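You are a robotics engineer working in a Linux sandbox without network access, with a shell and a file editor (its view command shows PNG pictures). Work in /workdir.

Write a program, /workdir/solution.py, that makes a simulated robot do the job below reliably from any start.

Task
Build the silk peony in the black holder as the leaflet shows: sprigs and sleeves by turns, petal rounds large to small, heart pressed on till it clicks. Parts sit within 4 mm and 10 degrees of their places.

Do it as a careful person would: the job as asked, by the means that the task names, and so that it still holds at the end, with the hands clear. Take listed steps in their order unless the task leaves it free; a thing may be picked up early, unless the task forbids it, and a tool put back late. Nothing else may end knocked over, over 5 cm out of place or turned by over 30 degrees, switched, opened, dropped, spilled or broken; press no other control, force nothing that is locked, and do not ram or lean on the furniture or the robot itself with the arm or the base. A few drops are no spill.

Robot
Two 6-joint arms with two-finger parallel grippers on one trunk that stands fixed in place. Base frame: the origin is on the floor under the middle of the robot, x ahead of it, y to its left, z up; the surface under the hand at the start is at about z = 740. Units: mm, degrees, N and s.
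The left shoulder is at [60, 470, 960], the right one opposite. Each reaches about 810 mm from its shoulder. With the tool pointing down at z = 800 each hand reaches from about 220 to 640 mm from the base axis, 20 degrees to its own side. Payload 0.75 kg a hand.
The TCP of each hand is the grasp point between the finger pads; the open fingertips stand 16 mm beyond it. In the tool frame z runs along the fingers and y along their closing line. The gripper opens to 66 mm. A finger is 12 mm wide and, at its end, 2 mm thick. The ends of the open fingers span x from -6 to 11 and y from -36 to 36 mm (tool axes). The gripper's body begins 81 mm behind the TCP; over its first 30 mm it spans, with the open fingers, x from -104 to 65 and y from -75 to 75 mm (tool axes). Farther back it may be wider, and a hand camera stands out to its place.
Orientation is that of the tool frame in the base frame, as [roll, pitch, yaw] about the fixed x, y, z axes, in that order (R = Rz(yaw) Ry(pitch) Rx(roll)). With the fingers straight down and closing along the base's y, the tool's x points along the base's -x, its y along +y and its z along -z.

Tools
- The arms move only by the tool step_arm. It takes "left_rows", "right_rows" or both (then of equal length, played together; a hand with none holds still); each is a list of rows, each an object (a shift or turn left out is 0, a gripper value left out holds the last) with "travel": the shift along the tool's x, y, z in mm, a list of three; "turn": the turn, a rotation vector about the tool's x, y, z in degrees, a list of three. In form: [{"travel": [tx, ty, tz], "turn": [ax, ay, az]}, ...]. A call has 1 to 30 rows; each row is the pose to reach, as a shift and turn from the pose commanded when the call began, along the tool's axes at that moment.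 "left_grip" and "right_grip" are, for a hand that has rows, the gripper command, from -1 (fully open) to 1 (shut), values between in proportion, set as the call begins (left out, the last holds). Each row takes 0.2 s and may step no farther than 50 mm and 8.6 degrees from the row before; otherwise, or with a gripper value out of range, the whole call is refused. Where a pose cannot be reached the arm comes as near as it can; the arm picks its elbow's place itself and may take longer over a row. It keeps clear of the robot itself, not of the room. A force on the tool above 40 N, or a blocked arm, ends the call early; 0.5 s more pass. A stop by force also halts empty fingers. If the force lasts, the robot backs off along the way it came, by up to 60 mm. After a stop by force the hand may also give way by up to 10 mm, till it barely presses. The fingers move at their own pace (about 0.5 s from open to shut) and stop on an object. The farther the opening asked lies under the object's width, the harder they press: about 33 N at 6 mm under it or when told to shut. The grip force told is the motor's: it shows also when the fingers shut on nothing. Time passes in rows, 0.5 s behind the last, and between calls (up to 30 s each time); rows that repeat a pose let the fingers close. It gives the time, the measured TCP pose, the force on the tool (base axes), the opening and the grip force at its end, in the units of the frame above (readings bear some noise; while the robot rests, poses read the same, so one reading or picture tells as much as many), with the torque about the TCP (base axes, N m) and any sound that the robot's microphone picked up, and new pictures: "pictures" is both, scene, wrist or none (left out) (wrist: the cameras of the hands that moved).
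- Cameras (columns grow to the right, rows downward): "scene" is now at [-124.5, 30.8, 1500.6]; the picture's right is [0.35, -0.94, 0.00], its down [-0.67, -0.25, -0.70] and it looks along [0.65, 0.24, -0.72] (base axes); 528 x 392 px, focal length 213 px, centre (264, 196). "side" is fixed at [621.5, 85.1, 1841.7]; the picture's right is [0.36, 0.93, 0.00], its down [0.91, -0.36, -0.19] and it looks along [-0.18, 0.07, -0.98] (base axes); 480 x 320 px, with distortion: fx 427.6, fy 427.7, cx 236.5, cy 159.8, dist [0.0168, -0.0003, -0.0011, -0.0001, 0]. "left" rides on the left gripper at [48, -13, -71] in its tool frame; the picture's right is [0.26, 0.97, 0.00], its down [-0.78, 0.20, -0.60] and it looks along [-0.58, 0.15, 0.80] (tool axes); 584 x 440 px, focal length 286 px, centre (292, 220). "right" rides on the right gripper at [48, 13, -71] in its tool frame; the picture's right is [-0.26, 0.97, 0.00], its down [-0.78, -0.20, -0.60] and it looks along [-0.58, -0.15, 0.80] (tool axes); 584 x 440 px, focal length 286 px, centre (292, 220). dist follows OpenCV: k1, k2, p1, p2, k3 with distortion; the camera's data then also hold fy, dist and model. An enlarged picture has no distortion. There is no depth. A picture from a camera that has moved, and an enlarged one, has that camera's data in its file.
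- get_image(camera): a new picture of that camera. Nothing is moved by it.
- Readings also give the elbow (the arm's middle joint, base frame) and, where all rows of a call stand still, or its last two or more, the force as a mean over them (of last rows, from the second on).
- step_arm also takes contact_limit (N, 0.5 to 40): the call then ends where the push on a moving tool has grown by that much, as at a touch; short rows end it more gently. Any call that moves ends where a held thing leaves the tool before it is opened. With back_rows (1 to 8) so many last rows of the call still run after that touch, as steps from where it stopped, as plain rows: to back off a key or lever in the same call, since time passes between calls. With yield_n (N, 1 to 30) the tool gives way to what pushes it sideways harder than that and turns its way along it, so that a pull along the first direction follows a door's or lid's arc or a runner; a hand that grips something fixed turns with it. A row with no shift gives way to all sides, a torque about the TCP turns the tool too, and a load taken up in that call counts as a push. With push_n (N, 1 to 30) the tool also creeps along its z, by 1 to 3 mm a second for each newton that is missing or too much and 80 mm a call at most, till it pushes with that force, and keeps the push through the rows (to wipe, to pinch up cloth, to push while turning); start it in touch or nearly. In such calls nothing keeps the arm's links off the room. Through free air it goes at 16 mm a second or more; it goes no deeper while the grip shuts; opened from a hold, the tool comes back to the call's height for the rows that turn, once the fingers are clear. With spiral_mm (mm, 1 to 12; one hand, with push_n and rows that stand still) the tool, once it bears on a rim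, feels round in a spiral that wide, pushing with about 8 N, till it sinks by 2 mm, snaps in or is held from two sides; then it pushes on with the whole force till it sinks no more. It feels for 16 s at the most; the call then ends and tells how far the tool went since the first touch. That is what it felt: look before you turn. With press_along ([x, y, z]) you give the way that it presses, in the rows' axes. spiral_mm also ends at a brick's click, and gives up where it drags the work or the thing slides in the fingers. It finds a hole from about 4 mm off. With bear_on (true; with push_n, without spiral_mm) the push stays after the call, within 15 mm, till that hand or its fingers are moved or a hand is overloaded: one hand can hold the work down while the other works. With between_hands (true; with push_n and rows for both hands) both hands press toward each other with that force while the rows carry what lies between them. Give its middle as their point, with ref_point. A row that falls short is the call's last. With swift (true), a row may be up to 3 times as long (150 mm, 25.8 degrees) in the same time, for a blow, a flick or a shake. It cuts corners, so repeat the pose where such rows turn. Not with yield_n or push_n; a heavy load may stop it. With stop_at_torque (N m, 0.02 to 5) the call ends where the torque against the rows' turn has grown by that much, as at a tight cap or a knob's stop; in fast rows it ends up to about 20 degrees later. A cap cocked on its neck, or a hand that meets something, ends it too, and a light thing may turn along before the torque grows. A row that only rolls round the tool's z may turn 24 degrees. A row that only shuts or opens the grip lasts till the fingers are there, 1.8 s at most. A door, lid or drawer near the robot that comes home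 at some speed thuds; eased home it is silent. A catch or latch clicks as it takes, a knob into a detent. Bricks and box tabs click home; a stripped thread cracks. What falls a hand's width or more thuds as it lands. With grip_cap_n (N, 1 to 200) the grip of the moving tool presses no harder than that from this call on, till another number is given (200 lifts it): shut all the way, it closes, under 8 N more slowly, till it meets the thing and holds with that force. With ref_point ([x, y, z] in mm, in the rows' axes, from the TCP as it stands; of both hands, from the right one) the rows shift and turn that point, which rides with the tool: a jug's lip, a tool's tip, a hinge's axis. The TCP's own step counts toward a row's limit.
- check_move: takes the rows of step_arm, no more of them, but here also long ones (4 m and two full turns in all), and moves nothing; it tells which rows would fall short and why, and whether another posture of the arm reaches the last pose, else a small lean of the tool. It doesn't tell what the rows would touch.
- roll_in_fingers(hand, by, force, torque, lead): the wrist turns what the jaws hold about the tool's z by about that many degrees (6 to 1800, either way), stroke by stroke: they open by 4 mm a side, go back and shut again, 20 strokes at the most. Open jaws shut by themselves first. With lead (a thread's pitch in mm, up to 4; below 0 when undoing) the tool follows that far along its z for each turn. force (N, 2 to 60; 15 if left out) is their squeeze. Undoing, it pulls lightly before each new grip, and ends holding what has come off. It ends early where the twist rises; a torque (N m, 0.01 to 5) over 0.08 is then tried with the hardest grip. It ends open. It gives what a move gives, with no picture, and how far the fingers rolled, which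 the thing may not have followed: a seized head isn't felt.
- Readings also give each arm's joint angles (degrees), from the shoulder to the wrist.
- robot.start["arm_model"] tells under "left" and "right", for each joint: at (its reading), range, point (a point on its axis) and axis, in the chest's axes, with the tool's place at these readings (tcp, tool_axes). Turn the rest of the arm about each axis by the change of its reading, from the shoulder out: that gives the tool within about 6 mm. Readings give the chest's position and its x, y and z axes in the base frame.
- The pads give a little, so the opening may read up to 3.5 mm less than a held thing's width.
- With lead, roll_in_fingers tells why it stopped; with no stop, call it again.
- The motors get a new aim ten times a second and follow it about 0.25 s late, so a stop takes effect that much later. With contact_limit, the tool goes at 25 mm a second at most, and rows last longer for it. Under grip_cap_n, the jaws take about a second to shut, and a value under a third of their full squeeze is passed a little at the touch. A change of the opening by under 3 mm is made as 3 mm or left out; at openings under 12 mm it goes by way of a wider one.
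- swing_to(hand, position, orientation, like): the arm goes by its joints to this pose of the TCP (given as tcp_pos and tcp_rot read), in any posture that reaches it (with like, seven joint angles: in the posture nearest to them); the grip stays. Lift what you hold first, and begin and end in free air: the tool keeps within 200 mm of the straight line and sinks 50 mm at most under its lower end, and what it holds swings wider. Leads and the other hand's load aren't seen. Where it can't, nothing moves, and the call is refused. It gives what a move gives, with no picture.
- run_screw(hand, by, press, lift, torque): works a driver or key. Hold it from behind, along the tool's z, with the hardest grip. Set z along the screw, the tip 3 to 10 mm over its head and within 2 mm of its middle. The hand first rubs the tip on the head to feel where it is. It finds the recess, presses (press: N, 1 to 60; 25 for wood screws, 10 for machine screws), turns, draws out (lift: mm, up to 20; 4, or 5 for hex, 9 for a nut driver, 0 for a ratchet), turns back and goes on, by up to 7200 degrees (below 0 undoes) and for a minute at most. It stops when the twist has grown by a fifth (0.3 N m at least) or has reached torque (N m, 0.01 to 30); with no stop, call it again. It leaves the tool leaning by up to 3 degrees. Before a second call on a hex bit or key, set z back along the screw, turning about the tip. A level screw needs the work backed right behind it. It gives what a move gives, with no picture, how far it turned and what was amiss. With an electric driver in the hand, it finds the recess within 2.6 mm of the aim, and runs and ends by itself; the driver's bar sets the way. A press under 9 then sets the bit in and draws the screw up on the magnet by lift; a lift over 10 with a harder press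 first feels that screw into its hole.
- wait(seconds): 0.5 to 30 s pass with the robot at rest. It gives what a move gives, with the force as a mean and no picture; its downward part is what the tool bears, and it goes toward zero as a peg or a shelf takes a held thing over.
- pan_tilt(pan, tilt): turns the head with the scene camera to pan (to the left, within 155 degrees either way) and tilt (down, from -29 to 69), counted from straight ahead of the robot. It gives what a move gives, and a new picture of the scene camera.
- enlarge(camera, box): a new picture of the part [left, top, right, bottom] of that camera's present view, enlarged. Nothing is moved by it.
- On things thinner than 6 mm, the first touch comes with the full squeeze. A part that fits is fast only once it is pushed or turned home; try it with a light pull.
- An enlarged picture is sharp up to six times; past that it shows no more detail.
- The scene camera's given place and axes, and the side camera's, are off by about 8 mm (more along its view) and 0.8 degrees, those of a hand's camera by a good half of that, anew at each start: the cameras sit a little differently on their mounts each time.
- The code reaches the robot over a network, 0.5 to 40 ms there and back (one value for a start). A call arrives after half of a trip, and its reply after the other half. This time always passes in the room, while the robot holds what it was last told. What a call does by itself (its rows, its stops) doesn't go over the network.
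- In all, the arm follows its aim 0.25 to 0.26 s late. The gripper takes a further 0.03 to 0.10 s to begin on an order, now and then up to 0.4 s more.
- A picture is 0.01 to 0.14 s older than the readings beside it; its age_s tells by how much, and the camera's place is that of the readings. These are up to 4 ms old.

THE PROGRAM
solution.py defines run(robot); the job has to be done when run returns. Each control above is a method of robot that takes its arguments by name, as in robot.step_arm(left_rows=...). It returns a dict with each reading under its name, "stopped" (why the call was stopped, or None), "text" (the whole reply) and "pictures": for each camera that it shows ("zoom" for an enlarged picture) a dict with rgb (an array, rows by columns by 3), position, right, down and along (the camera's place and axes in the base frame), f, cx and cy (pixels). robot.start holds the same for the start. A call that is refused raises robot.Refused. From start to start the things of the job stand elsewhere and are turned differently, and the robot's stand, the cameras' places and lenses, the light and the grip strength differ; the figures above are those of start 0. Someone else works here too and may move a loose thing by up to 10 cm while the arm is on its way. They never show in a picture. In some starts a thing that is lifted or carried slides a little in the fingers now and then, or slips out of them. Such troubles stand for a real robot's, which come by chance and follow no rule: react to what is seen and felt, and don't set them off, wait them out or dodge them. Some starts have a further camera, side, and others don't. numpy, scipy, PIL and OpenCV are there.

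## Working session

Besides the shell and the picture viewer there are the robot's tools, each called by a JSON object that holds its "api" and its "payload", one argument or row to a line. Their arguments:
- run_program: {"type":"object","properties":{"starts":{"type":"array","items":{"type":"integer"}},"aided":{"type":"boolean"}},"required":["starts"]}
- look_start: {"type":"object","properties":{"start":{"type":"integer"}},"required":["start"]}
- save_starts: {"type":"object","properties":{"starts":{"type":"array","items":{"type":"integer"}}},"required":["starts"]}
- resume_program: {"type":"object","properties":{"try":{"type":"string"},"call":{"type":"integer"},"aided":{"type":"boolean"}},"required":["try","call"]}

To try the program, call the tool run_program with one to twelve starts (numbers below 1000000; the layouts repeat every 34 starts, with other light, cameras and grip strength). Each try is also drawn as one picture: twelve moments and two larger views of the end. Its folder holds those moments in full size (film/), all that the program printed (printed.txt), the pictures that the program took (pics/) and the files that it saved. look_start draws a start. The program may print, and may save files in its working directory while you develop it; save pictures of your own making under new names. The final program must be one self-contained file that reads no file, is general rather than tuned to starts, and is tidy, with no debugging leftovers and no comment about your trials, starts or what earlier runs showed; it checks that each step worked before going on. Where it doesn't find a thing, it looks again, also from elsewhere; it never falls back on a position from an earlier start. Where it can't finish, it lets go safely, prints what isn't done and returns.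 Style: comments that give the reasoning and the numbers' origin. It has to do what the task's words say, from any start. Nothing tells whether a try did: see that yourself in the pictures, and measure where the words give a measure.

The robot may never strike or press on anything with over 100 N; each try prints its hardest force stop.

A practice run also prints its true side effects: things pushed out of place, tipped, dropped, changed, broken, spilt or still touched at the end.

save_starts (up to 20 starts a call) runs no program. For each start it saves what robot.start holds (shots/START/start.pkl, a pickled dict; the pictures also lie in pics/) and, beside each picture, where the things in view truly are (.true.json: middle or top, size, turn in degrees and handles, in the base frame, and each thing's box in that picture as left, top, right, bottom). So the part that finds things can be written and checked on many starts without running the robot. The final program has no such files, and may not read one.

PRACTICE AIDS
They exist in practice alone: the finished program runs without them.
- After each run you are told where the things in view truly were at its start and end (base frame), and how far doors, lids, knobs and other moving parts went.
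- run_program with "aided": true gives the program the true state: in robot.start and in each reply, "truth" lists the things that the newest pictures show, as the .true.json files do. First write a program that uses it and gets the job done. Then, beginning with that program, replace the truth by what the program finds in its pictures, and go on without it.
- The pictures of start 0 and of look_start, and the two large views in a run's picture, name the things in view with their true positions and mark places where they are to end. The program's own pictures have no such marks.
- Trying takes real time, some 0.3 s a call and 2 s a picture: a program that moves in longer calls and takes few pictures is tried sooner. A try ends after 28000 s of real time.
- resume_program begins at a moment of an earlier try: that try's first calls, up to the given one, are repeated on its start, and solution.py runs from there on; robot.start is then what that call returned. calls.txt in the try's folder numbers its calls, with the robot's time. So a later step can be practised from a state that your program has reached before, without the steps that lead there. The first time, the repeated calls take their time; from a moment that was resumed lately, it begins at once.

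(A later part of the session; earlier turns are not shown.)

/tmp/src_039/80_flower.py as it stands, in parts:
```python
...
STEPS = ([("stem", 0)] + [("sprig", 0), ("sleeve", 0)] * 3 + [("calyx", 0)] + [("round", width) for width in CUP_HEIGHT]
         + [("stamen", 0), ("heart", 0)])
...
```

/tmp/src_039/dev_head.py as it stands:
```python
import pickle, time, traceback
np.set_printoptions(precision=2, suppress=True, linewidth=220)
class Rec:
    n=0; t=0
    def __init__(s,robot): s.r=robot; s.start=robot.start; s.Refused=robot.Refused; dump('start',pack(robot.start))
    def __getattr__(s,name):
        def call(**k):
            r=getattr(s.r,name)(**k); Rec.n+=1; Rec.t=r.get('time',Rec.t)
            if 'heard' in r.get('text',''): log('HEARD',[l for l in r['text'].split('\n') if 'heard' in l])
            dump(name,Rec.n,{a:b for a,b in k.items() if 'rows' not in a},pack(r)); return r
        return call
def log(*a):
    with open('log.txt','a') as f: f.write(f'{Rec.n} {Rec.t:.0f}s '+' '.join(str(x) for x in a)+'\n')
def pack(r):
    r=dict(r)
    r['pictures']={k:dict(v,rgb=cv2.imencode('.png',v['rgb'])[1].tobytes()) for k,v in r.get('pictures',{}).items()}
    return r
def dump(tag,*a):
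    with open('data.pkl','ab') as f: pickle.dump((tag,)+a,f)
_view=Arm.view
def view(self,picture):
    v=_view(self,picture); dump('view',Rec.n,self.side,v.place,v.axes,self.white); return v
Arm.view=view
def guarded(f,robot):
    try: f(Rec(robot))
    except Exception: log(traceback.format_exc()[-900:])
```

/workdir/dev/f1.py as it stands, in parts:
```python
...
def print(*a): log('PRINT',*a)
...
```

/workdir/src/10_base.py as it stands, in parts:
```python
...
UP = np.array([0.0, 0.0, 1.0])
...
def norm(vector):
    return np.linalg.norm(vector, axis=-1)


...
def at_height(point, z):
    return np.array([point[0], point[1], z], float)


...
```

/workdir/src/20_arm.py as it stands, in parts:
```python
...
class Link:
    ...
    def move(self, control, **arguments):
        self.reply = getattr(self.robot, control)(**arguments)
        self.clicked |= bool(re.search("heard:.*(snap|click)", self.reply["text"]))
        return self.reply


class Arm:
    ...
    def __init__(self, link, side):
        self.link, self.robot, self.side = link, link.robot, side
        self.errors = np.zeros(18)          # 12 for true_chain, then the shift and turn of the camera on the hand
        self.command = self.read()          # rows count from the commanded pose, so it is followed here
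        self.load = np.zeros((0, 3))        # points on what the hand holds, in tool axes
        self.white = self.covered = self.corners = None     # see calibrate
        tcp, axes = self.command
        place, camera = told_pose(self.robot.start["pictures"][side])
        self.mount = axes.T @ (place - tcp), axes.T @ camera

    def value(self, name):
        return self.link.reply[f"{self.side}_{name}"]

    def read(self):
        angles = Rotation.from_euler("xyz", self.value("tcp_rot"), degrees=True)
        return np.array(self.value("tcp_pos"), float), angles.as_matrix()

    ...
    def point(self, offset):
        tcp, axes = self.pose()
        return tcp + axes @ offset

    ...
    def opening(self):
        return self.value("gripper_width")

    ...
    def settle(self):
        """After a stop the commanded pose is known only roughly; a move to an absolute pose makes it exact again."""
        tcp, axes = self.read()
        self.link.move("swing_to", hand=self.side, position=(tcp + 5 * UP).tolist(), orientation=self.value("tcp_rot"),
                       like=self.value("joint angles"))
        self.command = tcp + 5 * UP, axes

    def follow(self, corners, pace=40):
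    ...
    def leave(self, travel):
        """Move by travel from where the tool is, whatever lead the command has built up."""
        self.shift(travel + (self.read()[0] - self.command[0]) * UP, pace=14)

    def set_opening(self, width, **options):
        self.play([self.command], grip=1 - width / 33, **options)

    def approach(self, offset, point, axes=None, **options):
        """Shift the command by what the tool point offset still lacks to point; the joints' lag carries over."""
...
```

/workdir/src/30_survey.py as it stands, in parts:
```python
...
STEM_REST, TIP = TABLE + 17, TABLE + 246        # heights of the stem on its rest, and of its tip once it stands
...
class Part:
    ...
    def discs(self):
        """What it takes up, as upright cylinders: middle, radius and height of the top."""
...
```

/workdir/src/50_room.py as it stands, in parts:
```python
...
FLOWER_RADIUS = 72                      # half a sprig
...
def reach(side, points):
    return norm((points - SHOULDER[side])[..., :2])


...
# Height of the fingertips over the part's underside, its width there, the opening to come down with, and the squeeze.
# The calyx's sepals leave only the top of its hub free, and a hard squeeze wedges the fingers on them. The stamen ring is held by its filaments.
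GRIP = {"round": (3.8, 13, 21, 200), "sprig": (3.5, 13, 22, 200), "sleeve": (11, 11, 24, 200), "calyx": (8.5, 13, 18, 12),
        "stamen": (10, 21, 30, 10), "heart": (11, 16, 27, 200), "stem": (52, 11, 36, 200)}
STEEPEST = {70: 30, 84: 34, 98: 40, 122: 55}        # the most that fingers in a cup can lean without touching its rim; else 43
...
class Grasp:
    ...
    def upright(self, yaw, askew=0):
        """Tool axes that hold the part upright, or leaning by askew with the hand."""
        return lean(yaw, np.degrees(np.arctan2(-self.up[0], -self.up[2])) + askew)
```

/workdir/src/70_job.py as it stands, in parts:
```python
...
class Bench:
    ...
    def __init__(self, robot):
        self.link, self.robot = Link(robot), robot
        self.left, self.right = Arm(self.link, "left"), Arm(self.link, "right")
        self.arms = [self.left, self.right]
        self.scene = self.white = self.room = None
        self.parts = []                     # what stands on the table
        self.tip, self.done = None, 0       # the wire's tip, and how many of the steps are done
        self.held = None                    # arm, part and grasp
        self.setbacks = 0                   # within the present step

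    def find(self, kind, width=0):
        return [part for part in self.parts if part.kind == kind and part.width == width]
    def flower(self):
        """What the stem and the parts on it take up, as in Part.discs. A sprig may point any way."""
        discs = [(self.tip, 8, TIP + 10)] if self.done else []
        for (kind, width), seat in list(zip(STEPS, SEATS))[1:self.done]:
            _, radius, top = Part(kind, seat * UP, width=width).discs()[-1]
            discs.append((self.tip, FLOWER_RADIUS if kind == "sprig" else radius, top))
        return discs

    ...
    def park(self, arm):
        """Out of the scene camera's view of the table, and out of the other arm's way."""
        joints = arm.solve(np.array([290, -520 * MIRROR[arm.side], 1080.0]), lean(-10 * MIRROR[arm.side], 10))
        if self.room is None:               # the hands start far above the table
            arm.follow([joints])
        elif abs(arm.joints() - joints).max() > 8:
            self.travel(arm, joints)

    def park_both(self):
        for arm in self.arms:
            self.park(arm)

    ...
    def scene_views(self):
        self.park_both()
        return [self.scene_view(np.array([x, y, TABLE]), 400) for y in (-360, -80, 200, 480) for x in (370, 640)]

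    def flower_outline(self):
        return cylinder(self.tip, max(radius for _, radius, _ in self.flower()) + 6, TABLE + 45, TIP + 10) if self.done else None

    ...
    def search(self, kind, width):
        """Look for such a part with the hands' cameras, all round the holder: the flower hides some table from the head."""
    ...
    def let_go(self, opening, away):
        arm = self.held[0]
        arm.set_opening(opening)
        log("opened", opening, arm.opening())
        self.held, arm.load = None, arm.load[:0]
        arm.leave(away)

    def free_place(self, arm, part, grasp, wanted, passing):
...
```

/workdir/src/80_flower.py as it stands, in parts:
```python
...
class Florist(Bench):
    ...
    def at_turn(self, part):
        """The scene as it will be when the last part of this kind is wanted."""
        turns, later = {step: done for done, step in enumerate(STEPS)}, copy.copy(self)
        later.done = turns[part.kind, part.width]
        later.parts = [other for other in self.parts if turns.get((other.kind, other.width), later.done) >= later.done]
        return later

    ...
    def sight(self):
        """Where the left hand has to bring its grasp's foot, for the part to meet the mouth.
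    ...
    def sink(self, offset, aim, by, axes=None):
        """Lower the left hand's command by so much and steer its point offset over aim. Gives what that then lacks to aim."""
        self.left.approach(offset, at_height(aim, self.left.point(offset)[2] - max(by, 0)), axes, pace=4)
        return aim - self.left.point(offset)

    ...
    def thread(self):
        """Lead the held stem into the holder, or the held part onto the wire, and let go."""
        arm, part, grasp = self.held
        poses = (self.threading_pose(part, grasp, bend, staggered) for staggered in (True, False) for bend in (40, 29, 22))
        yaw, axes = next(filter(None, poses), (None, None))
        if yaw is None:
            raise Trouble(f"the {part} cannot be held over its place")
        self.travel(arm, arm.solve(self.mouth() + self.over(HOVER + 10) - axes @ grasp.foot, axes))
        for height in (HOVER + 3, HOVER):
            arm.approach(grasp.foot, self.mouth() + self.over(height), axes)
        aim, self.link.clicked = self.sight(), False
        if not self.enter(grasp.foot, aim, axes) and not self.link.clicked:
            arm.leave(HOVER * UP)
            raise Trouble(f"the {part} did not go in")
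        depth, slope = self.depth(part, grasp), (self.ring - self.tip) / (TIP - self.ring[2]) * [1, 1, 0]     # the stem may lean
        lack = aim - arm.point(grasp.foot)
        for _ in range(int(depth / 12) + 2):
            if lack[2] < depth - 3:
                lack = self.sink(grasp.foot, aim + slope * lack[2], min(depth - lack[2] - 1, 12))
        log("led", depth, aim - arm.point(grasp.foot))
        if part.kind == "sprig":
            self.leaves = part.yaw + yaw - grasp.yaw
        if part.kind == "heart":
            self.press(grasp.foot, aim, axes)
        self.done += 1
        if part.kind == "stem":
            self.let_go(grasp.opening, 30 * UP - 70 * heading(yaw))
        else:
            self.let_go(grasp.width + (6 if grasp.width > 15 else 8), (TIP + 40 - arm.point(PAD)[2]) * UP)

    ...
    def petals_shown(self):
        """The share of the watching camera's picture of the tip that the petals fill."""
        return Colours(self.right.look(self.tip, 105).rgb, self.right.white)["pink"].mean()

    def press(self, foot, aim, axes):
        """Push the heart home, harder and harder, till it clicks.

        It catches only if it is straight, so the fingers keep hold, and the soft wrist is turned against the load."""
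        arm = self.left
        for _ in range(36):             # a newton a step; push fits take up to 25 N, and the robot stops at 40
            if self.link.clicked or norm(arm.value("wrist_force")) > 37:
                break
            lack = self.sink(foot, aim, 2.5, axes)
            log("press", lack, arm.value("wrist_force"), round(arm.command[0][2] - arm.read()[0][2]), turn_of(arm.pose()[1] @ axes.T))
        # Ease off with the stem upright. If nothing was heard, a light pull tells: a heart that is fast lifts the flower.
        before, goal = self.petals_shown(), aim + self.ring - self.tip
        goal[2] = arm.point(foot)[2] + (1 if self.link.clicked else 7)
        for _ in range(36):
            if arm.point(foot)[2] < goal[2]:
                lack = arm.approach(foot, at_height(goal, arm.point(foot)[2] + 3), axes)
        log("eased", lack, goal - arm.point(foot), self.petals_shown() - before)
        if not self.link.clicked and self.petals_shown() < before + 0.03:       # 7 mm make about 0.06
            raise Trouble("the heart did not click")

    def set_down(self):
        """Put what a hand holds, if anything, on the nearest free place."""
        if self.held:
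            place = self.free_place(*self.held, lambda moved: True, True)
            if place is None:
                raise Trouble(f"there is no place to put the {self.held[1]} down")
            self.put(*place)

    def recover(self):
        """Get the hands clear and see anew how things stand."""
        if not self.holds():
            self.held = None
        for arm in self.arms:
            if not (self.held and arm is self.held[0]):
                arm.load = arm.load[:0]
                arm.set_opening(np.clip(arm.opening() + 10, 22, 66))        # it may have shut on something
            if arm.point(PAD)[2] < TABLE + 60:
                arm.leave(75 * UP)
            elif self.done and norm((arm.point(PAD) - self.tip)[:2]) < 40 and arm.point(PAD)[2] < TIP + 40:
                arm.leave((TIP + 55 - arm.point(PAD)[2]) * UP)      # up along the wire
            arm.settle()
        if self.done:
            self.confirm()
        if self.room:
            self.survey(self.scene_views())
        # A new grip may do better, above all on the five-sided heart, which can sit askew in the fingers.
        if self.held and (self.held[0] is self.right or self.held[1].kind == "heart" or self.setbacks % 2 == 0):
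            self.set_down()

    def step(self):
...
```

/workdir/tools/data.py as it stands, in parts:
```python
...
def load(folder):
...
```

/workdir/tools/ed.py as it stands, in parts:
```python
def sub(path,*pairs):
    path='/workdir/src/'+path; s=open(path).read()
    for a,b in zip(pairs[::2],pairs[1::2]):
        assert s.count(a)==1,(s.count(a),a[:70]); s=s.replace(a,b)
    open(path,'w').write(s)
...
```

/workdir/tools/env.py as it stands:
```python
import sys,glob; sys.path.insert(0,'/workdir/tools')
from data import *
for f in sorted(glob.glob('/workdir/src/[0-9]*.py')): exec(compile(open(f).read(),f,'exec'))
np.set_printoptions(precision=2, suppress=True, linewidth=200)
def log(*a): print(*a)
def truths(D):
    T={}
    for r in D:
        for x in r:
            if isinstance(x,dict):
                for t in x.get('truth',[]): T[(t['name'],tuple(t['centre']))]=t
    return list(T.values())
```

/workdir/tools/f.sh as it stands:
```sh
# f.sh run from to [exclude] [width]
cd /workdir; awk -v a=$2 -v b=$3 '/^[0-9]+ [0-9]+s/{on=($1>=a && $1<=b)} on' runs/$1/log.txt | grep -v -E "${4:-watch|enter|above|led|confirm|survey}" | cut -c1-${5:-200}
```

```bash
cd /workdir; cat src/30_survey.py
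```

```text
# ------------------------------------------------------------------ the kit
# Sizes in mm, measured on the parts. Every part but the heart has a 5 mm hole through its hub.

CUP_HEIGHT = {122: 13, 112: 23, 98: 28, 84: 29, 70: 27, 56: 23, 42: 19}                 # by the round's width
CUP_RED = {122: 0.06, 112: 0.21, 98: 0.41, 84: 0.67, 70: 1.1, 56: 1.44, 42: 1.2}        # Colours.red near its hub
HUB_HEIGHT = {"round": 7.5, "sprig": 8.5, "sleeve": 22, "calyx": 12, "stamen": 7, "heart": 16, "holder": 40, "stem": 62}
HUB_RADIUS = {"round": 6.5, "sprig": 6.5, "sleeve": 5.5, "calyx": 6.5, "stamen": 6.5, "heart": 6, "stem": 5.5}
STEM_REST, TIP = TABLE + 17, TABLE + 246        # heights of the stem on its rest, and of its tip once it stands

# The leaflet's steps, as kind and width, and the height of the topmost hub after each. The stem's thick foot ends at 72 mm.
STEPS = ([("stem", 0)] + [("sprig", 0), ("sleeve", 0)] * 3 + [("calyx", 0)] + [("round", width) for width in CUP_HEIGHT]
         + [("stamen", 0), ("heart", 0)])
SEATS = TABLE + 72 + np.cumsum([0] + [HUB_HEIGHT[kind] for kind, _ in STEPS[1:]])


class Part:
    """A thing on the table. top is the upper middle of its hub, yaw the direction of its length."""

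    def __init__(self, kind, top, yaw=0.0, width=0):
        self.kind, self.top, self.yaw, self.width = kind, np.array(top, float), yaw, width
        self.axis = UP

    def __str__(self):
        return f"{self.width} mm petal round" if self.width else self.kind

    def lying(self):
        return self.axis[2] < 0.7

    def moved(self, spot, swing):
        """The same part on a spot of the table, turned by swing; lying as it lay, or else upright."""
        part = Part(self.kind, spot + UP * HUB_HEIGHT[self.kind], self.yaw + swing, self.width)
        if self.lying():
            part.axis = turn([0, 0, swing]) @ self.axis
            part.top = spot + UP * HUB_RADIUS[self.kind] + part.axis * HUB_HEIGHT[self.kind]
        return part

    def distance(self, other):
        """From this part's edge to the other's hub."""
        return min(norm((other.top - middle)[:2]) - radius for middle, radius, _ in self.discs())

    def discs(self):
        """What it takes up, as upright cylinders: middle, radius and height of the top."""
        top = self.top
        if self.kind == "round":
            return [(top, self.width / 2, top[2] - HUB_HEIGHT["round"] + CUP_HEIGHT[self.width])]
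        if self.kind == "sprig":
            return [(top, 6.5, top[2])] + [(top + way * along * heading(self.yaw), radius, top[2] + 3) for way in (-1, 1)
                                          for along, radius in ((11, 3), (17, 6), (26, 12), (38, 16), (50, 13), (62, 7))]
        if self.kind == "holder":
            return [(top, 30, top[2]), (top, 50, TABLE + 14)]
        radius, height = {"sleeve": (5.5, 0), "calyx": (16, 0), "stamen": (11, 9), "heart": (8, 0), "stem": (6, 174)}[self.kind]
        if self.lying():
            return [(top - self.axis * along, radius, top[2] + radius) for along in range(-height, HUB_HEIGHT[self.kind], 4)]
        return [(top, radius, top[2] + height)]


# ------------------------------------------------------------------- colours

class Colours:
    """Logarithmic brightness and colour ratios against the table's own colour, which takes out the light's cast."""

    # Hue (the angle of blue/green over red/green) from, to, and least strength of each material.
    KINDS = {"green": (-155, -116, 0.25), "lime": (-116, -92, 0.17), "gold": (-92, -65, 0.42),
             "wood": (-65, -35, 0.2), "pink": (-5, 72, 0.045)}

    def __init__(self, rgb, white, blur=1.0):
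        level = np.log((cv2.GaussianBlur(rgb.astype(np.float32), (0, 0), blur) + 6) / (white + 6)).astype(np.float32)
        self.light = level[..., 1]
        self.red, self.blue = level[..., 0] - level[..., 1], level[..., 2] - level[..., 1]
        self.hue, self.strength = np.degrees(np.arctan2(self.blue, self.red)), np.hypot(self.red, self.blue)

    def __getitem__(self, kind):
        low, high, strength = self.KINDS[kind]
        return (self.hue > low) & (self.hue < high) & (self.strength > strength)


def disc(radius, inner=-1.0):
    """A disc or ring with soft edges; radii in pixels."""
    span = np.arange(-np.ceil(radius), np.ceil(radius) + 1)
    distance = np.hypot(span[:, None], span)
    return (np.clip(radius + 0.5 - distance, 0, 1) * np.clip(distance + 0.5 - inner, 0, 1)).astype(np.float32)


def mean_over(image, kernel):
    return cv2.filter2D(image.astype(np.float32), -1, kernel / kernel.sum(), borderType=cv2.BORDER_REPLICATE)


def grown(mask, radius):
    return cv2.distanceTransform((~mask).astype(np.uint8), cv2.DIST_L2, 5) <= radius


def peaks(score, least, apart):
    """Row and column of the local maxima above least, best first."""
    found = []
    cells = np.argwhere((score > least) & (score == ndimage.maximum_filter(score, 3)))
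    for cell in sorted(cells, key=lambda c: -score[tuple(c)]):
        if all(norm(cell - other) > apart for other in found):
            found.append(cell)
    return found


def blobs(mask, least):
    """The cells of each connected patch of at least so many, largest first."""
    labels = ndimage.label(mask, np.ones((3, 3)))[0]
    found = [np.column_stack(cells) for cells in ndimage.value_indices(labels, ignore_value=0).values()]
    return sorted((cells for cells in found if len(cells) >= least), key=len, reverse=True)


class Chart:
    """A level plane as a grid, rows along x and columns along y, on which pictures are seen from straight above."""

    def __init__(self, low, high, z, step=1.0):
        self.low, self.step = at_height(low, z), step
        x, y = np.meshgrid(np.arange(low[0], high[0], step), np.arange(low[1], high[1], step), indexing="ij")
        self.points, self.shape = np.stack([x, y, np.full(x.shape, z)], -1), x.shape

    def point(self, cell):
        return self.low + self.step * np.r_[cell, 0]

    def cell(self, points):
        return (np.asarray(points)[..., :2] - self.low[:2]) / self.step

    def index(self, points):
        return tuple(np.moveaxis(np.clip(np.rint(self.cell(points)), 0, np.array(self.shape) - 1).astype(int), -1, 0))

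    def draw(self, views):
        """The pictures, which share one eye, blended; and where there is any."""
        total, weights = np.zeros(self.shape + (3,), np.float32), np.zeros(self.shape, np.float32)
        for view in views:
            pixel = view.pixel(self.points).astype(np.float32)
            weight = np.clip(np.minimum(pixel, view.size - 1 - pixel).min(-1), 0, 30) * view.clear(pixel)
            total += cv2.remap(view.rgb.astype(np.float32), pixel, None, cv2.INTER_LINEAR) * weight[..., None]
            weights += weight
        return total / np.maximum(weights, 1e-6)[..., None], weights > 0

    def outline(self, points, eye=None):
        """Mask of the convex outline of points in space, as it appears from eye, or from straight above."""
        if eye is not None:
            points = eye + (points - eye) * (self.low[2] - eye[2]) / np.minimum(points[:, 2:] - eye[2], -10)
        corners = cv2.convexHull(np.rint(self.cell(points)[:, ::-1] * 16).astype(np.int32))
        return cv2.fillConvexPoly(np.zeros(self.shape, np.uint8), corners, 1, shift=4) > 0


def circle(middle, radius, count=24):
    angles = np.arange(count) * 2 * np.pi / count
    return middle + radius * np.column_stack([np.cos(angles), np.sin(angles), np.zeros(count)])


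def cylinder(middle, radius, low, high):
    return np.r_[circle(at_height(middle, low), radius), circle(at_height(middle, high), radius)]


# -------------------------------------------------------------------- survey

class Survey:
    """The parts that the pictures of one eye show, found by colour and shape on a 1 mm chart of the table."""

    def __init__(self, views, white, flower=None):
        self.chart = chart = Chart((190, -570), (890, 680), TABLE + 7)
        self.eye = views[0].place
        rgb, self.seen = chart.draw(views)
        self.colours = colours = Colours(rgb, white)
        if flower is not None:
            self.seen &= ~chart.outline(flower, self.eye)
        # The leaflets show flowers too. They, and the wall, are bright and bluer than the table.
        paper = self.seen & (colours.blue - colours.red > 0.075) & (colours.strength < 0.25) & (colours.light > -0.45)
        self.paper = np.zeros(chart.shape, bool)
        for cells in blobs(~grown(~paper, 1), 5000):
            self.paper[tuple(cells.T)] = True
        self.paper = ndimage.binary_fill_holes(~grown(~grown(self.paper, 25), 22))
        self.open = self.seen & ~self.paper
        self.green = colours["green"] & self.open
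        self.parts = []
        for find in (self.find_rounds, self.find_holder, self.find_sprigs, self.find_stem, self.find_small):
            self.parts += find()

    def point(self, cell, z):
        """The point at height z that appears in this cell."""
        way = self.chart.point(cell) - self.eye
        return self.eye + way * (z - self.eye[2]) / way[2]

    def hides(self, part):
        """Whether a part that was not found would be out of sight, or partly so, where it last stood."""
        outline = self.chart.outline(cylinder(part.top, 20, TABLE, part.top[2]), self.eye)
        found = any(other.kind == part.kind and norm(other.top - part.top) < 25 for other in self.parts)
        return not found and not self.seen[outline].all()

    def find_rounds(self):
        """Pale green hubs in pink. The width is taken across the line of sight, where the cup's height does not add."""
        colours, chart, rounds = self.colours, self.chart, []
        around = mean_over(colours["pink"], disc(18, 12))
        score = mean_over(colours["lime"] | colours["green"], disc(6.5)) * (around > 0.6) * self.open
        for cell in peaks(score, 0.3, 25):
            top = self.point(cell, TABLE + HUB_HEIGHT["round"])
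            pink = np.median(colours.red[chart.index(circle(top, 16))])
            away = azimuth_of(top - self.eye)
            cup = ndimage.label(~grown(~grown(colours.red > min(0.5 * pink, 0.45), 2), 2))[0]
            cells = np.argwhere(cup == np.bincount(cup[chart.index(circle(top, 16))], minlength=2)[1:].argmax() + 1) - cell
            along, across = cells @ heading(away)[:2], cells @ heading(away + 90)[:2]
            across = across[abs(along - 10) < 16]
            if len(across):
                width = 2 * min(-across.min(), across.max()) if abs(across.min() + across.max()) > 20 else np.ptp(across)
                width = min(CUP_RED, key=lambda w: abs(w + 2 - width) / 10 + abs(np.log((abs(pink) + 0.1) / (CUP_RED[w] + 0.1))) / 0.2)
                rounds.append(Part("round", top, width=width))
        return rounds

    def find_holder(self):
        """The brass ring in black."""
        colours = self.colours
        black = (colours.light < -0.8) & (colours.strength < 0.25)
        score = mean_over(colours["gold"], disc(11.5, 6)) * (mean_over(black, disc(28, 16)) > 0.7) * self.open
        return [Part("holder", self.point(cell, TABLE + 40)) for cell in peaks(score, 0.25, 50)[:1]]

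    def find_sprigs(self):
        """Two leaves, about 60 by 30 mm each, that stand out from what is round them."""
        shape = np.zeros((161, 161), np.uint8)
        for column in (42, 118):
            cv2.ellipse(shape, (column, 80), (29, 13), 0, 0, 360, 1, -1)
        kernel = shape / shape.sum()
        band = grown(shape > 0, 11) & ~grown(shape > 0, 5)
        kernel = (kernel - 0.7 * band / band.sum()).astype(np.float32)
        yaws = np.arange(0, 180, 4.0)
        kernels = [ndimage.rotate(kernel, yaw - 90, reshape=False, order=1) for yaw in yaws]
        scores = np.array([cv2.filter2D(self.green.astype(np.float32), -1, turned) for turned in kernels])
        sprigs = []
        for row, column in peaks(scores.max(0), 0.62, 24):
            best = scores[:, row, column].argmax()
            if (np.pad(self.green, 80)[row:row + 161, column:column + 161] * kernels[best]).sum() > 0.6:    # leaves not yet taken
                sprigs.append(Part("sprig", self.point((row, column), TABLE + 7) + 1.5 * UP, yaws[best]))
                for middle, radius, top in sprigs[-1].discs():
                    self.green &= ~self.chart.outline(cylinder(middle, radius + 4, TABLE, top), self.eye)
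        return sprigs

    def find_stem(self):
        """The one long green thing. Its thick foot counts as its hub."""
        thin = self.open & (self.colours.red < -0.1) & (self.colours.blue < -0.1) & grown(self.green, 12)
        for cells in blobs(grown(thin, 4), 1500):
            way = np.linalg.svd(cells - cells.mean(0), full_matrices=False)[2][0]
            along = cells @ way
            if np.ptp(along) > 170 and (cells @ [way[1], -way[0]]).std() < 7:
                if along.mean() < (along.min() + along.max()) / 2:
                    way, along = -way, -along
                end = self.point(cells.mean(0) + way * (along.max() - 4 - along.mean()), STEM_REST)
                stem = Part("stem", end - np.r_[way, 0] * HUB_HEIGHT["stem"])
                stem.axis = -np.r_[way, 0]
                for middle, radius, top in stem.discs():
                    self.green &= ~self.chart.outline(cylinder(middle, radius + 3, top - 12, top), self.eye)
                return [stem]
        return []

    def find_small(self):
        colours, found = self.colours, []
        free = self.open & ~grown(colours["pink"] & (colours.strength > 0.15), 3)
        for part in self.parts:
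            if part.kind in ("round", "holder"):
                free &= ~self.chart.outline(cylinder(part.top, 16, TABLE, part.top[2]), self.eye)
        for kind, mask in (("stamen", colours["gold"]), ("heart", colours["lime"] & (colours.strength > 0.4))):
            score = mean_over(mask & free, disc(9))
            for cell in peaks(score, 0.35, 30)[:1]:
                found.append(Part(kind, at_height(self.point(cell, TABLE + 10), TABLE + HUB_HEIGHT[kind])))
                self.green &= ~self.chart.outline(circle(self.chart.point(cell), 10))
        for cells in blobs(~grown(~(self.green & free), 1), 70):
            kind = "calyx" if np.linalg.svd(cells - cells.mean(0), compute_uv=False)[1] / np.sqrt(len(cells)) > 4.6 else "sleeve"
            height = HUB_HEIGHT[kind]
            found.append(Part(kind, at_height(self.point(cells.mean(0), TABLE + height / 2), TABLE + height)))
        return found
```

```bash
cd /workdir; ls; ls tries | tail -30; cat tools/s.sh; cat tools/b2.sh; cat dev/f1.py; cat tools/dry.py
```

```text
__pycache__
cal
dev
pics
runs
shots
solution.py
src
start0
states
tools
view
# summary of a batch
cd /workdir; for d in runs/$1_*; do echo "== $d: $(grep -c gripped $d/log.txt) grips, last $(grep confirm $d/log.txt | tail -1 | cut -d' ' -f4-)"; grep -E "TROUBLE|Error|Trouble:|DONE|PRINT|HEARD|SHORT|NOT" $d/log.txt | grep -v 'raise ' | cut -c1-${3:-150} | tail -n ${2:-8}; done
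cd /workdir; cat src/[0-9]*.py src/dev_head.py "$@" > solution.py; python3 -m py_compile solution.py
main=run
def print(*a): log('PRINT',*a)
def run(robot): guarded(main,robot)
# dry.py layouts...: the whole plan on a perfect robot
exec(open('/workdir/tools/env.py').read())
import pickle,time,os,traceback
VERB=os.environ.get('V')
LOG=[]
def log(*a):
    LOG.append(a)
    if VERB and a[0] in('relocate','blocked','TROUBLE','gripped','watch'): print('  ',*a)
def dump(*a): pass
class Rec: n=0
class Mock:
    Refused=KeyError
    def __init__(s,start): s.start=start; s.r=dict(start,text='heard: snap',stopped=None); s.width=13; s.calls=0
    def set(s,side,p,a):
        q=inverse(side,p,a,np.delete(s.r[side+'_joint angles'],2))
        s.r=dict(s.r); s.r[side+'_tcp_pos']=p; s.r[side+'_tcp_rot']=Rotation.from_matrix(a).as_euler('xyz',degrees=True); s.r[side+'_joint angles']=np.insert(q,2,0)
    def step_arm(s,**k):
        s.calls+=1
        for side in('left','right'):
            if side+'_rows' in k:
                p=np.array(s.r[side+'_tcp_pos']); a=Rotation.from_euler('xyz',s.r[side+'_tcp_rot'],degrees=True).as_matrix(); row=k[side+'_rows'][-1]
                s.set(side,p+a@row['travel'],a@turn(row['turn']))
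                if side+'_grip' in k: s.r[side+'_gripper_width']=(1-k[side+'_grip'])*33 or s.width
        return s.r
    def swing_to(s,hand,position,orientation,like):
        s.set(hand,np.array(position),Rotation.from_euler('xyz',orientation,degrees=True).as_matrix()); return s.r
Arm.look=lambda *a:None
class Dry(Florist):
    def press(s,*a): pass
    def inspect(s,arm,part,views):
        if hasattr(part,'lie'):
            part.axis=part.lie; part.top=at_height(part.top,TABLE+HUB_RADIUS[part.kind])+part.axis*HUB_HEIGHT[part.kind]/2; del part.lie
    def take(s,arm,part,grasp):
        s.robot.width=grasp.width; s.takes+=1; s.tilts.append(grasp.tilt); return super().take(arm,part,grasp)
    def sight(s):
        s.right.set_opening(66)
        for j in s.watch_poses(): s.travel(s.right,j)
        return s.mouth()
    def confirm(s):
        for arm in s.arms: s.park(arm)
    def scene_views(s): s.confirm()
    def survey(s,v): pass
def dry(n):
    global B
    parts,room,start=pickle.load(open(f'/workdir/states/{n}.pkl','rb')); LOG.clear()
    B=Dry(Mock(start)); B.takes=0; B.tilts=[]; B.confirm(); B.parts,B.room=parts,room; t=time.time(); out='ok'
    try:
        while B.done<len(STEPS): B.attempt(B.step)
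    except Trouble as e: out=f'FAIL at {B.done}: {e}'
    print(n,out,'takes',B.takes,'draws',sum(a[0]=='draw' for a in LOG),'blocked',sorted({str(a[1])[:5] for a in LOG if a[0]=='blocked'}),'troubles',[str(a[1]) for a in LOG if a[0]=='TROUBLE'][:1],'tilt>33:',sum(t>33 for t in B.tilts),f'{time.time()-t:.0f}s',flush=True)
if __name__=='__main__':
    for n in sys.argv[1:]: dry(n)ls: cannot access 'tries': No such file or directory
```

```bash
cd /workdir; ls runs | tail -32; cat > /tmp/lean.py <<'E'
import sys,glob,re,numpy as np
np.set_printoptions(precision=1,suppress=True,linewidth=250)
for d in sorted(glob.glob('/workdir/runs/051_*')+glob.glob('/workdir/runs/055_*')):
    tot=np.zeros(2); out=[]; steps=[]
    for l in open(d+'/log.txt'):
        m=re.search(r'sight (.*) mouth \[([^\]]*)\]',l)
        if m:
            v=np.array(m[2].split(),float)
            if m[1]=='stem': tot=np.zeros(2); continue
            tot=tot+v[:2]; out.append(tot.copy()); steps.append(np.hypot(*v[:2]))
    out=np.array(out)
    if len(out): print(d[-8:],'lean',np.hypot(*out.T),' last',out[-1],'maxstep',round(max(steps),1))
E
python3 /tmp/lean.py; grep -h SHORT runs/051_*/log.txt runs/055_*/log.txt | cut -c1-200; grep -h confirm runs/05[15]_*/log.txt | awk '{print $NF}' | sort -n | uniq -c | head -40
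```

```text
050_start68
050_start70
050_start77
050_start89
050_start90
050_start96
050_start99
051_start103
051_start105
051_start106
051_start110
051_start111
051_start116
051_start122
051_start127
051_start130
051_start133
052_start130
053_start130
054_start130
055_start136
055_start138
055_start141
055_start142
055_start143
055_start146
055_start147
055_start148
055_start149
055_start151
055_start152
055_start153
start103 lean [0.2 0.1 0.3 0.2 0.2 0.3 0.3 0.3 0.3 0.3 0.3 0.5 0.5 0.3 0.5 0.5]  last [ 0.  -0.5] maxstep 0.6
start105 lean [1.1 1.6 1.4 1.1 1.  1.2 1.  1.1 0.9 1.1 1.4 0.8 0.6 1.  0.5 0.5]  last [0.5 0.1] maxstep 1.1
start106 lean [1.6 1.9 1.9 1.7 1.8 1.8 1.6 1.9 1.6 1.8 1.5 2.1 1.6 2.  1.  0.9]  last [0.4 0.8] maxstep 1.6
start110 lean [0.5 0.7 0.8 0.5 0.7 0.8 0.8 0.8 0.7 0.7 0.6 0.6 0.5 0.6 0.3 0.2]  last [-0.2 -0.1] maxstep 0.9
start111 lean [0.8 1.4 0.6 1.2 1.4 1.3 1.  1.1 1.2 1.2 1.2 0.6 0.8 1.3 1.3 1.9 1.3]  last [-0.8 -1. ] maxstep 1.0
start116 lean [1.  0.4 0.6 0.8 1.1 0.8 0.5 0.5 0.5 0.7 0.9 0.4 0.2 1.2 0.4 0.3]  last [-0.3  0.1] maxstep 1.1
start122 lean [0.3 0.1 0.2 0.3 0.5 0.3 0.6 0.6 0.1 0.5 0.4 0.4 0.4 0.3 0.7 0.6 0.7]  last [-0.1  0.7] maxstep 1.0
start127 lean [0.4 0.3 0.5 0.4 0.4 0.5 0.5 0.9 0.8 0.9 0.6 1.3 1.2 1.4 1.9 1. ]  last [ 0.1 -1. ] maxstep 1.3
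start130 lean [0.7 0.8 0.4 1.2 0.5 0.8 0.7 0.7 0.6 0.5 0.9 0.4 0.6 0.6 0.5 8.9 0.4 0.4 0.5 0.8]  last [-0.4 -0.8] maxstep 9.0
start133 lean [0.7 0.6 0.7 0.8 1.1 1.7 2.4 0.6 0.9 1.2 1.1 1.  1.1 0.9 2.9 0.8 5.5 5.8 5.8]  last [3.2 4.8] maxstep 4.7
start136 lean [1.  1.1 1.  1.1]  last [-0.2  1.1] maxstep 1.0
start138 lean [0.9 0.7 1.  0.9 0.8 1.  0.8 0.9 0.7 0.9 1.3 0.7 0.6 0.8 0.8 0.7 0.6]  last [0.3 0.5] maxstep 1.7
start141 lean [1.2 1.8 1.7 1.7 2.  2.1 1.9 1.8 1.6 2.  1.5 2.6 0.4 2.4 0.5 0.5]  last [ 0.2 -0.5] maxstep 2.8
start142 lean [1.4 1.3 1.3 1.3 1.3 1.4 1.1 1.2 1.4 1.5 1.4 1.4 1.6 1.6 1.8 1.5 2.3]  last [ 0.4 -2.3] maxstep 2.9
start143 lean [0.3 0.1 0.2 0.6 0.3 0.1 0.2 0.5 0.5 0.3 0.2 0.2 0.1 0.2 0.9 1.2]  last [ 0.1 -1.2] maxstep 0.9
start146 lean [0.3 0.2 0.5 0.3 0.4 0.5 0.5 0.2 0.5 0.3 0.4 0.5 0.4 0.7 0.3 0.3]  last [-0.3 -0.2] maxstep 0.8
start147 lean [0.9 0.8 0.9 0.7 1.2 0.8 0.5 0.9 1.1 0.4 1.5 0.2 0.5 0.4 0.4 0.4]  last [-0.3  0.2] maxstep 1.3
start148 lean [1.  1.1 0.3 0.4 0.2 0.2 0.7 0.3 0.2 0.2 0.1 0.2 0.  0.1 0.9 0.9]  last [-0.4 -0.8] maxstep 1.0
start149 lean [0.1 0.1 0.2 0.1 0.1 0.2 0.1 6.6 7.3 7.9 7.8 8.4]  last [-7.2  4.4] maxstep 6.7
start151 lean [0.7 0.9 1.1 0.9 0.8]  last [-0.1 -0.7] maxstep 0.7
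start152 lean [0.7 0.9 0.7 0.4 0.2 0.6 0.4 1.6 0.7 0.8 0.6 0.4 0.3 0.3 0.7 0.2 0.3]  last [-0.3 -0. ] maxstep 2.1
start153 lean [0.5 0.4 0.8 0.8 0.5 0.6 0.8 0.5 0.8 0.4 0.6 0.4 0.4 0.3 0.5 0.3]  last [ 0.3 -0.1] maxstep 0.5
356 512s SHORT 4 out of reach, approached as far as the arm can: row 1 (row 1: the arm would meet the other arm; short by 3.0 mm and 0.0 degrees)
357 513s SHORT 4 out of reach, approached as far as the arm can: row 1 (row 1: the arm would meet the other arm; short by 3.0 mm and 0.0 degrees)
358 514s SHORT 4 out of reach, approached as far as the arm can: row 2 (row 2: the arm would meet the other arm; short by 6.0 mm and 0.0 degrees)
359 514s SHORT 4 out of reach, approached as far as the arm can: row 1 (row 1: the arm would meet the other arm; short by 3.0 mm and 0.0 degrees)
452 650s SHORT 30 out of reach, approached as far as the arm can: row 12 (row 12: the arm is stretched; short by 32.0 mm and 6.0 degrees)
455 652s SHORT 30 out of reach, approached as far as the arm can: row 1 (row 1: the arm is stretched; short by 10.0 mm and 1.0 degrees)
456 653s SHORT 30 out of reach, approached as far as the arm can: row 3 (row 3: the arm is stretched; short by 5.0 mm and 1.0 degrees)
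457 654s SHORT 7 out of reach, approached as far as the arm can: row 2 (row 2: the arm is stretched; short by 5.0 mm and 1.0 degrees)
458 655s SHORT 30 out of reach, approached as far as the arm can: row 2 (row 2: the arm is stretched; short by 7.0 mm and 1.0 degrees)
459 656s SHORT 30 out of reach, approached as far as the arm can: row 2 (row 2: the arm is stretched; short by 4.0 mm and 1.0 degrees)
460 657s SHORT 5 out of reach, approached as far as the arm can: row 3 (row 3: the arm is stretched; short by 3.0 mm and 1.0 degrees)
470 668s SHORT 30 out of reach, approached as far as the arm can: row 16 (row 16: joint 5 at its end (1 is at the shoulder); short by 33.0 mm and 7.0 degrees)
471 668s SHORT 6 out of reach, approached as far as the arm can: row 1 (row 1: joint 5 at its end (1 is at the shoulder); short by 17.0 mm and 5.0 degrees)
353 524s SHORT 4 out of reach, approached as far as the arm can: row 2 (row 2: the arm would meet the other arm; short by 6.0 mm and 0.0 degrees)
354 524s SHORT 4 out of reach, approached as far as the arm can: row 2 (row 2: the arm would meet the other arm; short by 6.0 mm and 0.0 degrees)
355 525s SHORT 4 out of reach, approached as far as the arm can: row 2 (row 2: the arm would meet the other arm; short by 6.0 mm and 0.0 degrees)
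356 526s SHORT 4 out of reach, approached as far as the arm can: row 1 (row 1: the arm would meet the other arm; short by 3.0 mm and 0.0 degrees)
310 461s SHORT 4 out of reach, approached as far as the arm can: row 3 (row 3: the arm would meet the other arm; short by 6.0 mm and 0.0 degrees)
311 462s SHORT 3 out of reach, approached as far as the arm can: row 1 (row 1: the arm would meet the other arm; short by 3.0 mm and 0.0 degrees)
      1 3.5
      1 6.5
      3 10.0
      8 10.5
     12 11.0
      7 11.5
      8 12.0
     22 12.5
     63 13.0
     56 13.5
      8 14.0
     24 14.5
     21 15.0
     16 15.5
      7 16.0
      7 16.5
     14 17.0
      8 17.5
     15 18.0
     18 18.5
     23 19.0
     18 19.5
      9 20.0
      5 20.5
      2 21.0
      5 21.5
      4 22.0
      1 22.5
      2 23.0
      1 23.5
     20 24.0
```

```bash
cd /workdir; cat tools/ed.py; cat > /tmp/e1.py <<'E'
exec(open('/workdir/tools/ed.py').read())
sub('20_arm.py',
'''            short = re.search(r"out of reach[^:]*: row ([\\d, ]+)", reply["text"])
            if short: log("SHORT", len(rows), re.search(r"out of reach.*", reply["text"])[0])
            if reply["stopped"] or short and str(len(rows)) in re.findall(r"\\d+", short[1]):
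''','''            if reply["stopped"] or "out of reach" in reply["text"]:     # a row that falls short is the call's last
                log("SHORT", len(rows), re.findall(r"out of reach.*", reply["text"]))
''',
'''        tcp, axes = self.read()
        self.link.move("swing_to", hand=self.side, position=(tcp + 5 * UP).tolist(), orientation=self.value("tcp_rot"),
                       like=self.value("joint angles"))
        self.command = tcp + 5 * UP, axes
''','''        tcp, axes = self.command
        angles = Rotation.from_matrix(axes).as_euler("xyz", degrees=True)
        self.link.move("swing_to", hand=self.side, position=tcp.tolist(), orientation=angles.tolist(), like=self.value("joint angles"))
''')
sub('70_job.py',
'''        self.setbacks = 0                   # within the present step
''','''        self.setbacks = 0                   # within the present step
        self.margin = 0                     # round the flower
''',
'''            discs.append((self.tip, FLOWER_RADIUS if kind == "sprig" else radius, top))
''','''            discs.append((self.tip, (FLOWER_RADIUS if kind == "sprig" else radius) + self.margin, top))
''',
'''        arm = self.held[0]
        arm.set_opening(opening)
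        log("opened", opening, arm.opening())
        self.held, arm.load = None, arm.load[:0]
        arm.leave(away)
''','''        arm = self.held[0]
        self.held, arm.load = None, arm.load[:0]
        arm.set_opening(opening)
        log("opened", opening, arm.opening())
        arm.leave(away)
''')
sub('80_flower.py',
'''        later.done = turns[part.kind, part.width]
''','''        later.done, later.margin = turns[part.kind, part.width], 4      # parts are put down up to 4 mm off the aim
''',
'''        aim, self.link.clicked = self.sight(), False
''','''        aim, self.link.clicked = self.sight(), False
        if part.kind != "heart":        # the left hand will come down to where the right one stands
            self.park(self.right)
''',
'''        depth, slope = self.depth(part, grasp), (self.ring - self.tip) / (TIP - self.ring[2]) * [1, 1, 0]     # the stem may lean
        lack = aim - arm.point(grasp.foot)
        for _ in range(int(depth / 12) + 2):
            if lack[2] < depth - 3:
                lack = self.sink(grasp.foot, aim + slope * lack[2], min(depth - lack[2] - 1, 12))
''','''        # The stem has play in the holder and stays as it is nudged; each part that is led down draws it upright again.
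        aim, self.tip = aim + (self.ring - self.tip) * [1, 1, 0], at_height(self.ring, TIP)
        depth, lack = self.depth(part, grasp), aim - arm.point(grasp.foot)
        for _ in range(int(depth / 12) + 2):
            if lack[2] < depth - 3 or norm(lack[:2]) > 2:
                lack = self.sink(grasp.foot, aim, min(depth - lack[2] - 1, 12))
''',
'''        # Ease off with the stem upright. If nothing was heard, a light pull tells: a heart that is fast lifts the flower.
        before, goal = self.petals_shown(), aim + self.ring - self.tip
        goal[2] = arm.point(foot)[2] + (1 if self.link.clicked else 7)
        for _ in range(36):
            if arm.point(foot)[2] < goal[2]:
                lack = arm.approach(foot, at_height(goal, arm.point(foot)[2] + 3), axes)
        log("eased", lack, goal - arm.point(foot), self.petals_shown() - before)
''','''        # Ease off. If nothing was heard, a light pull tells: a heart that is fast lifts the flower.
        before, height = self.petals_shown(), arm.point(foot)[2] + (1 if self.link.clicked else 7)
        for _ in range(36):
            if arm.point(foot)[2] < height:
                arm.approach(foot, at_height(aim, arm.point(foot)[2] + 3), axes)
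        log("eased", at_height(aim, height) - arm.point(foot), self.petals_shown() - before)
''',
'''            arm.settle()
        if self.done:
''','''        self.park_both()
        for arm in self.arms:
            arm.settle()
        if self.done:
''',
'''        # A new grip may do better, above all on the five-sided heart, which can sit askew in the fingers.
        if self.held and (self.held[0] is self.right or self.held[1].kind == "heart" or self.setbacks % 2 == 0):
            self.set_down()
''','''        if self.held:       # a new grip may do better, above all on the five-sided heart, which can sit askew in the fingers
            arm, part, _ = self.held
            if arm is self.right or (part.kind, part.width) != STEPS[self.done] or part.kind == "heart" or self.setbacks % 2 == 0:
                self.set_down()
''')
sub('50_room.py',
'''# The calyx's sepals leave only the top of its hub free, and a hard squeeze wedges the fingers on them. The stamen ring is held by its filaments.
''','''# The calyx's sepals leave only the top of its hub free, and a hard squeeze wedges the fingers on them.
# The stamen ring is held by its filaments.
''')
E
python3 /tmp/e1.py; sh tools/b2.sh dev/f1.py; grep -n "confirm.* \(3.5\|6.5\)$" runs/05[15]_*/log.txt; cat /tmp/t3.py; sh tools/f.sh 055_start143 1120 1200 "travel|enter|watching" 170
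```

```text
def sub(path,*pairs):
    path='/workdir/src/'+path; s=open(path).read()
    for a,b in zip(pairs[::2],pairs[1::2]):
        assert s.count(a)==1,(s.count(a),a[:70]); s=s.replace(a,b)
    open(path,'w').write(s)
def between(path,a,b,new):
    path='/workdir/src/'+path; s=open(path).read(); assert s.count(a)==1,(s.count(a),a)
    i=s.index(a); j=s.index(b,i+1) if b else len(s); open(path,'w').write(s[:i]+new+s[j:])
runs/051_start133/log.txt:408:1091 1570s confirm ('stamen', 0) 3.5
runs/051_start133/log.txt:409:1091 1570s confirm ('round', 42) 6.5
exec(open('/workdir/tools/env.py').read())
ims=[]
for run,calls in [a.split(':') for a in sys.argv[1:]]:
    D=load(run)
    for c in map(int,calls.split(',')):
        P=[r for r in D if r[0]=='enlarge' and r[1]<=c and r[2]['camera']!='scene'][-2:]
        for r in P:
            I=list(r[3]['pictures'].values())[0]['rgb'].copy(); cv2.putText(I,run[-3:]+' '+str(r[1]),(4,28),0,1,(255,255,0),2); ims.append(I)
sheet(ims,4,scale=0.55)
1123 1561s inspect 42 mm petal round [342.69 -21.11 747.15] [-0.31 -0.11 -0.35] 0.026934993597296425
1129 1567s down [ 0.59 -0.2  -0.65] [-0.01 -0.35  0.62] [3.  3.9 3.4 2.3 4.1 5.1]
1130 1569s gripped 42 mm petal round 41.0 -150.04193775383328 -25 [ 0.43  0.   -0.9 ] [-3.06 -0.   22.76]
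1135 1579s watch [(45, 205), (115, 205)]
1141 1591s TROUBLE the underside of the 42 mm petal round is not in sight
1148 1606s confirm ('round', 56) 15.0
1156 1606s survey [('stamen', [505.0, 236.0, 747.0]), ('heart', [359.0, -234.0, 756.0]), ('holder', [437.0, 49.0, 780.0])] 1
1161 1619s watch [(45, 205), (115, 205)]
1167 1632s TROUBLE the underside of the 42 mm petal round is not in sight
1174 1646s confirm ('round', 56) 15.0
1182 1646s survey [('stamen', [505.0, 236.0, 747.0]), ('heart', [359.0, -234.0, 756.0]), ('holder', [437.0, 49.0, 780.0])] 1
1190 1660s down [ 0.57 -0.25  0.05] [0.18 0.05 0.11] [3.2 3.  4.4 2.3 4.1 4.5 3.4]
1191 1661s opened 54 53.8
1197 1668s inspect 42 mm petal round [432.19 240.72 747.49] [-0.81  0.72 -0.01] 0.016889597225117552
```

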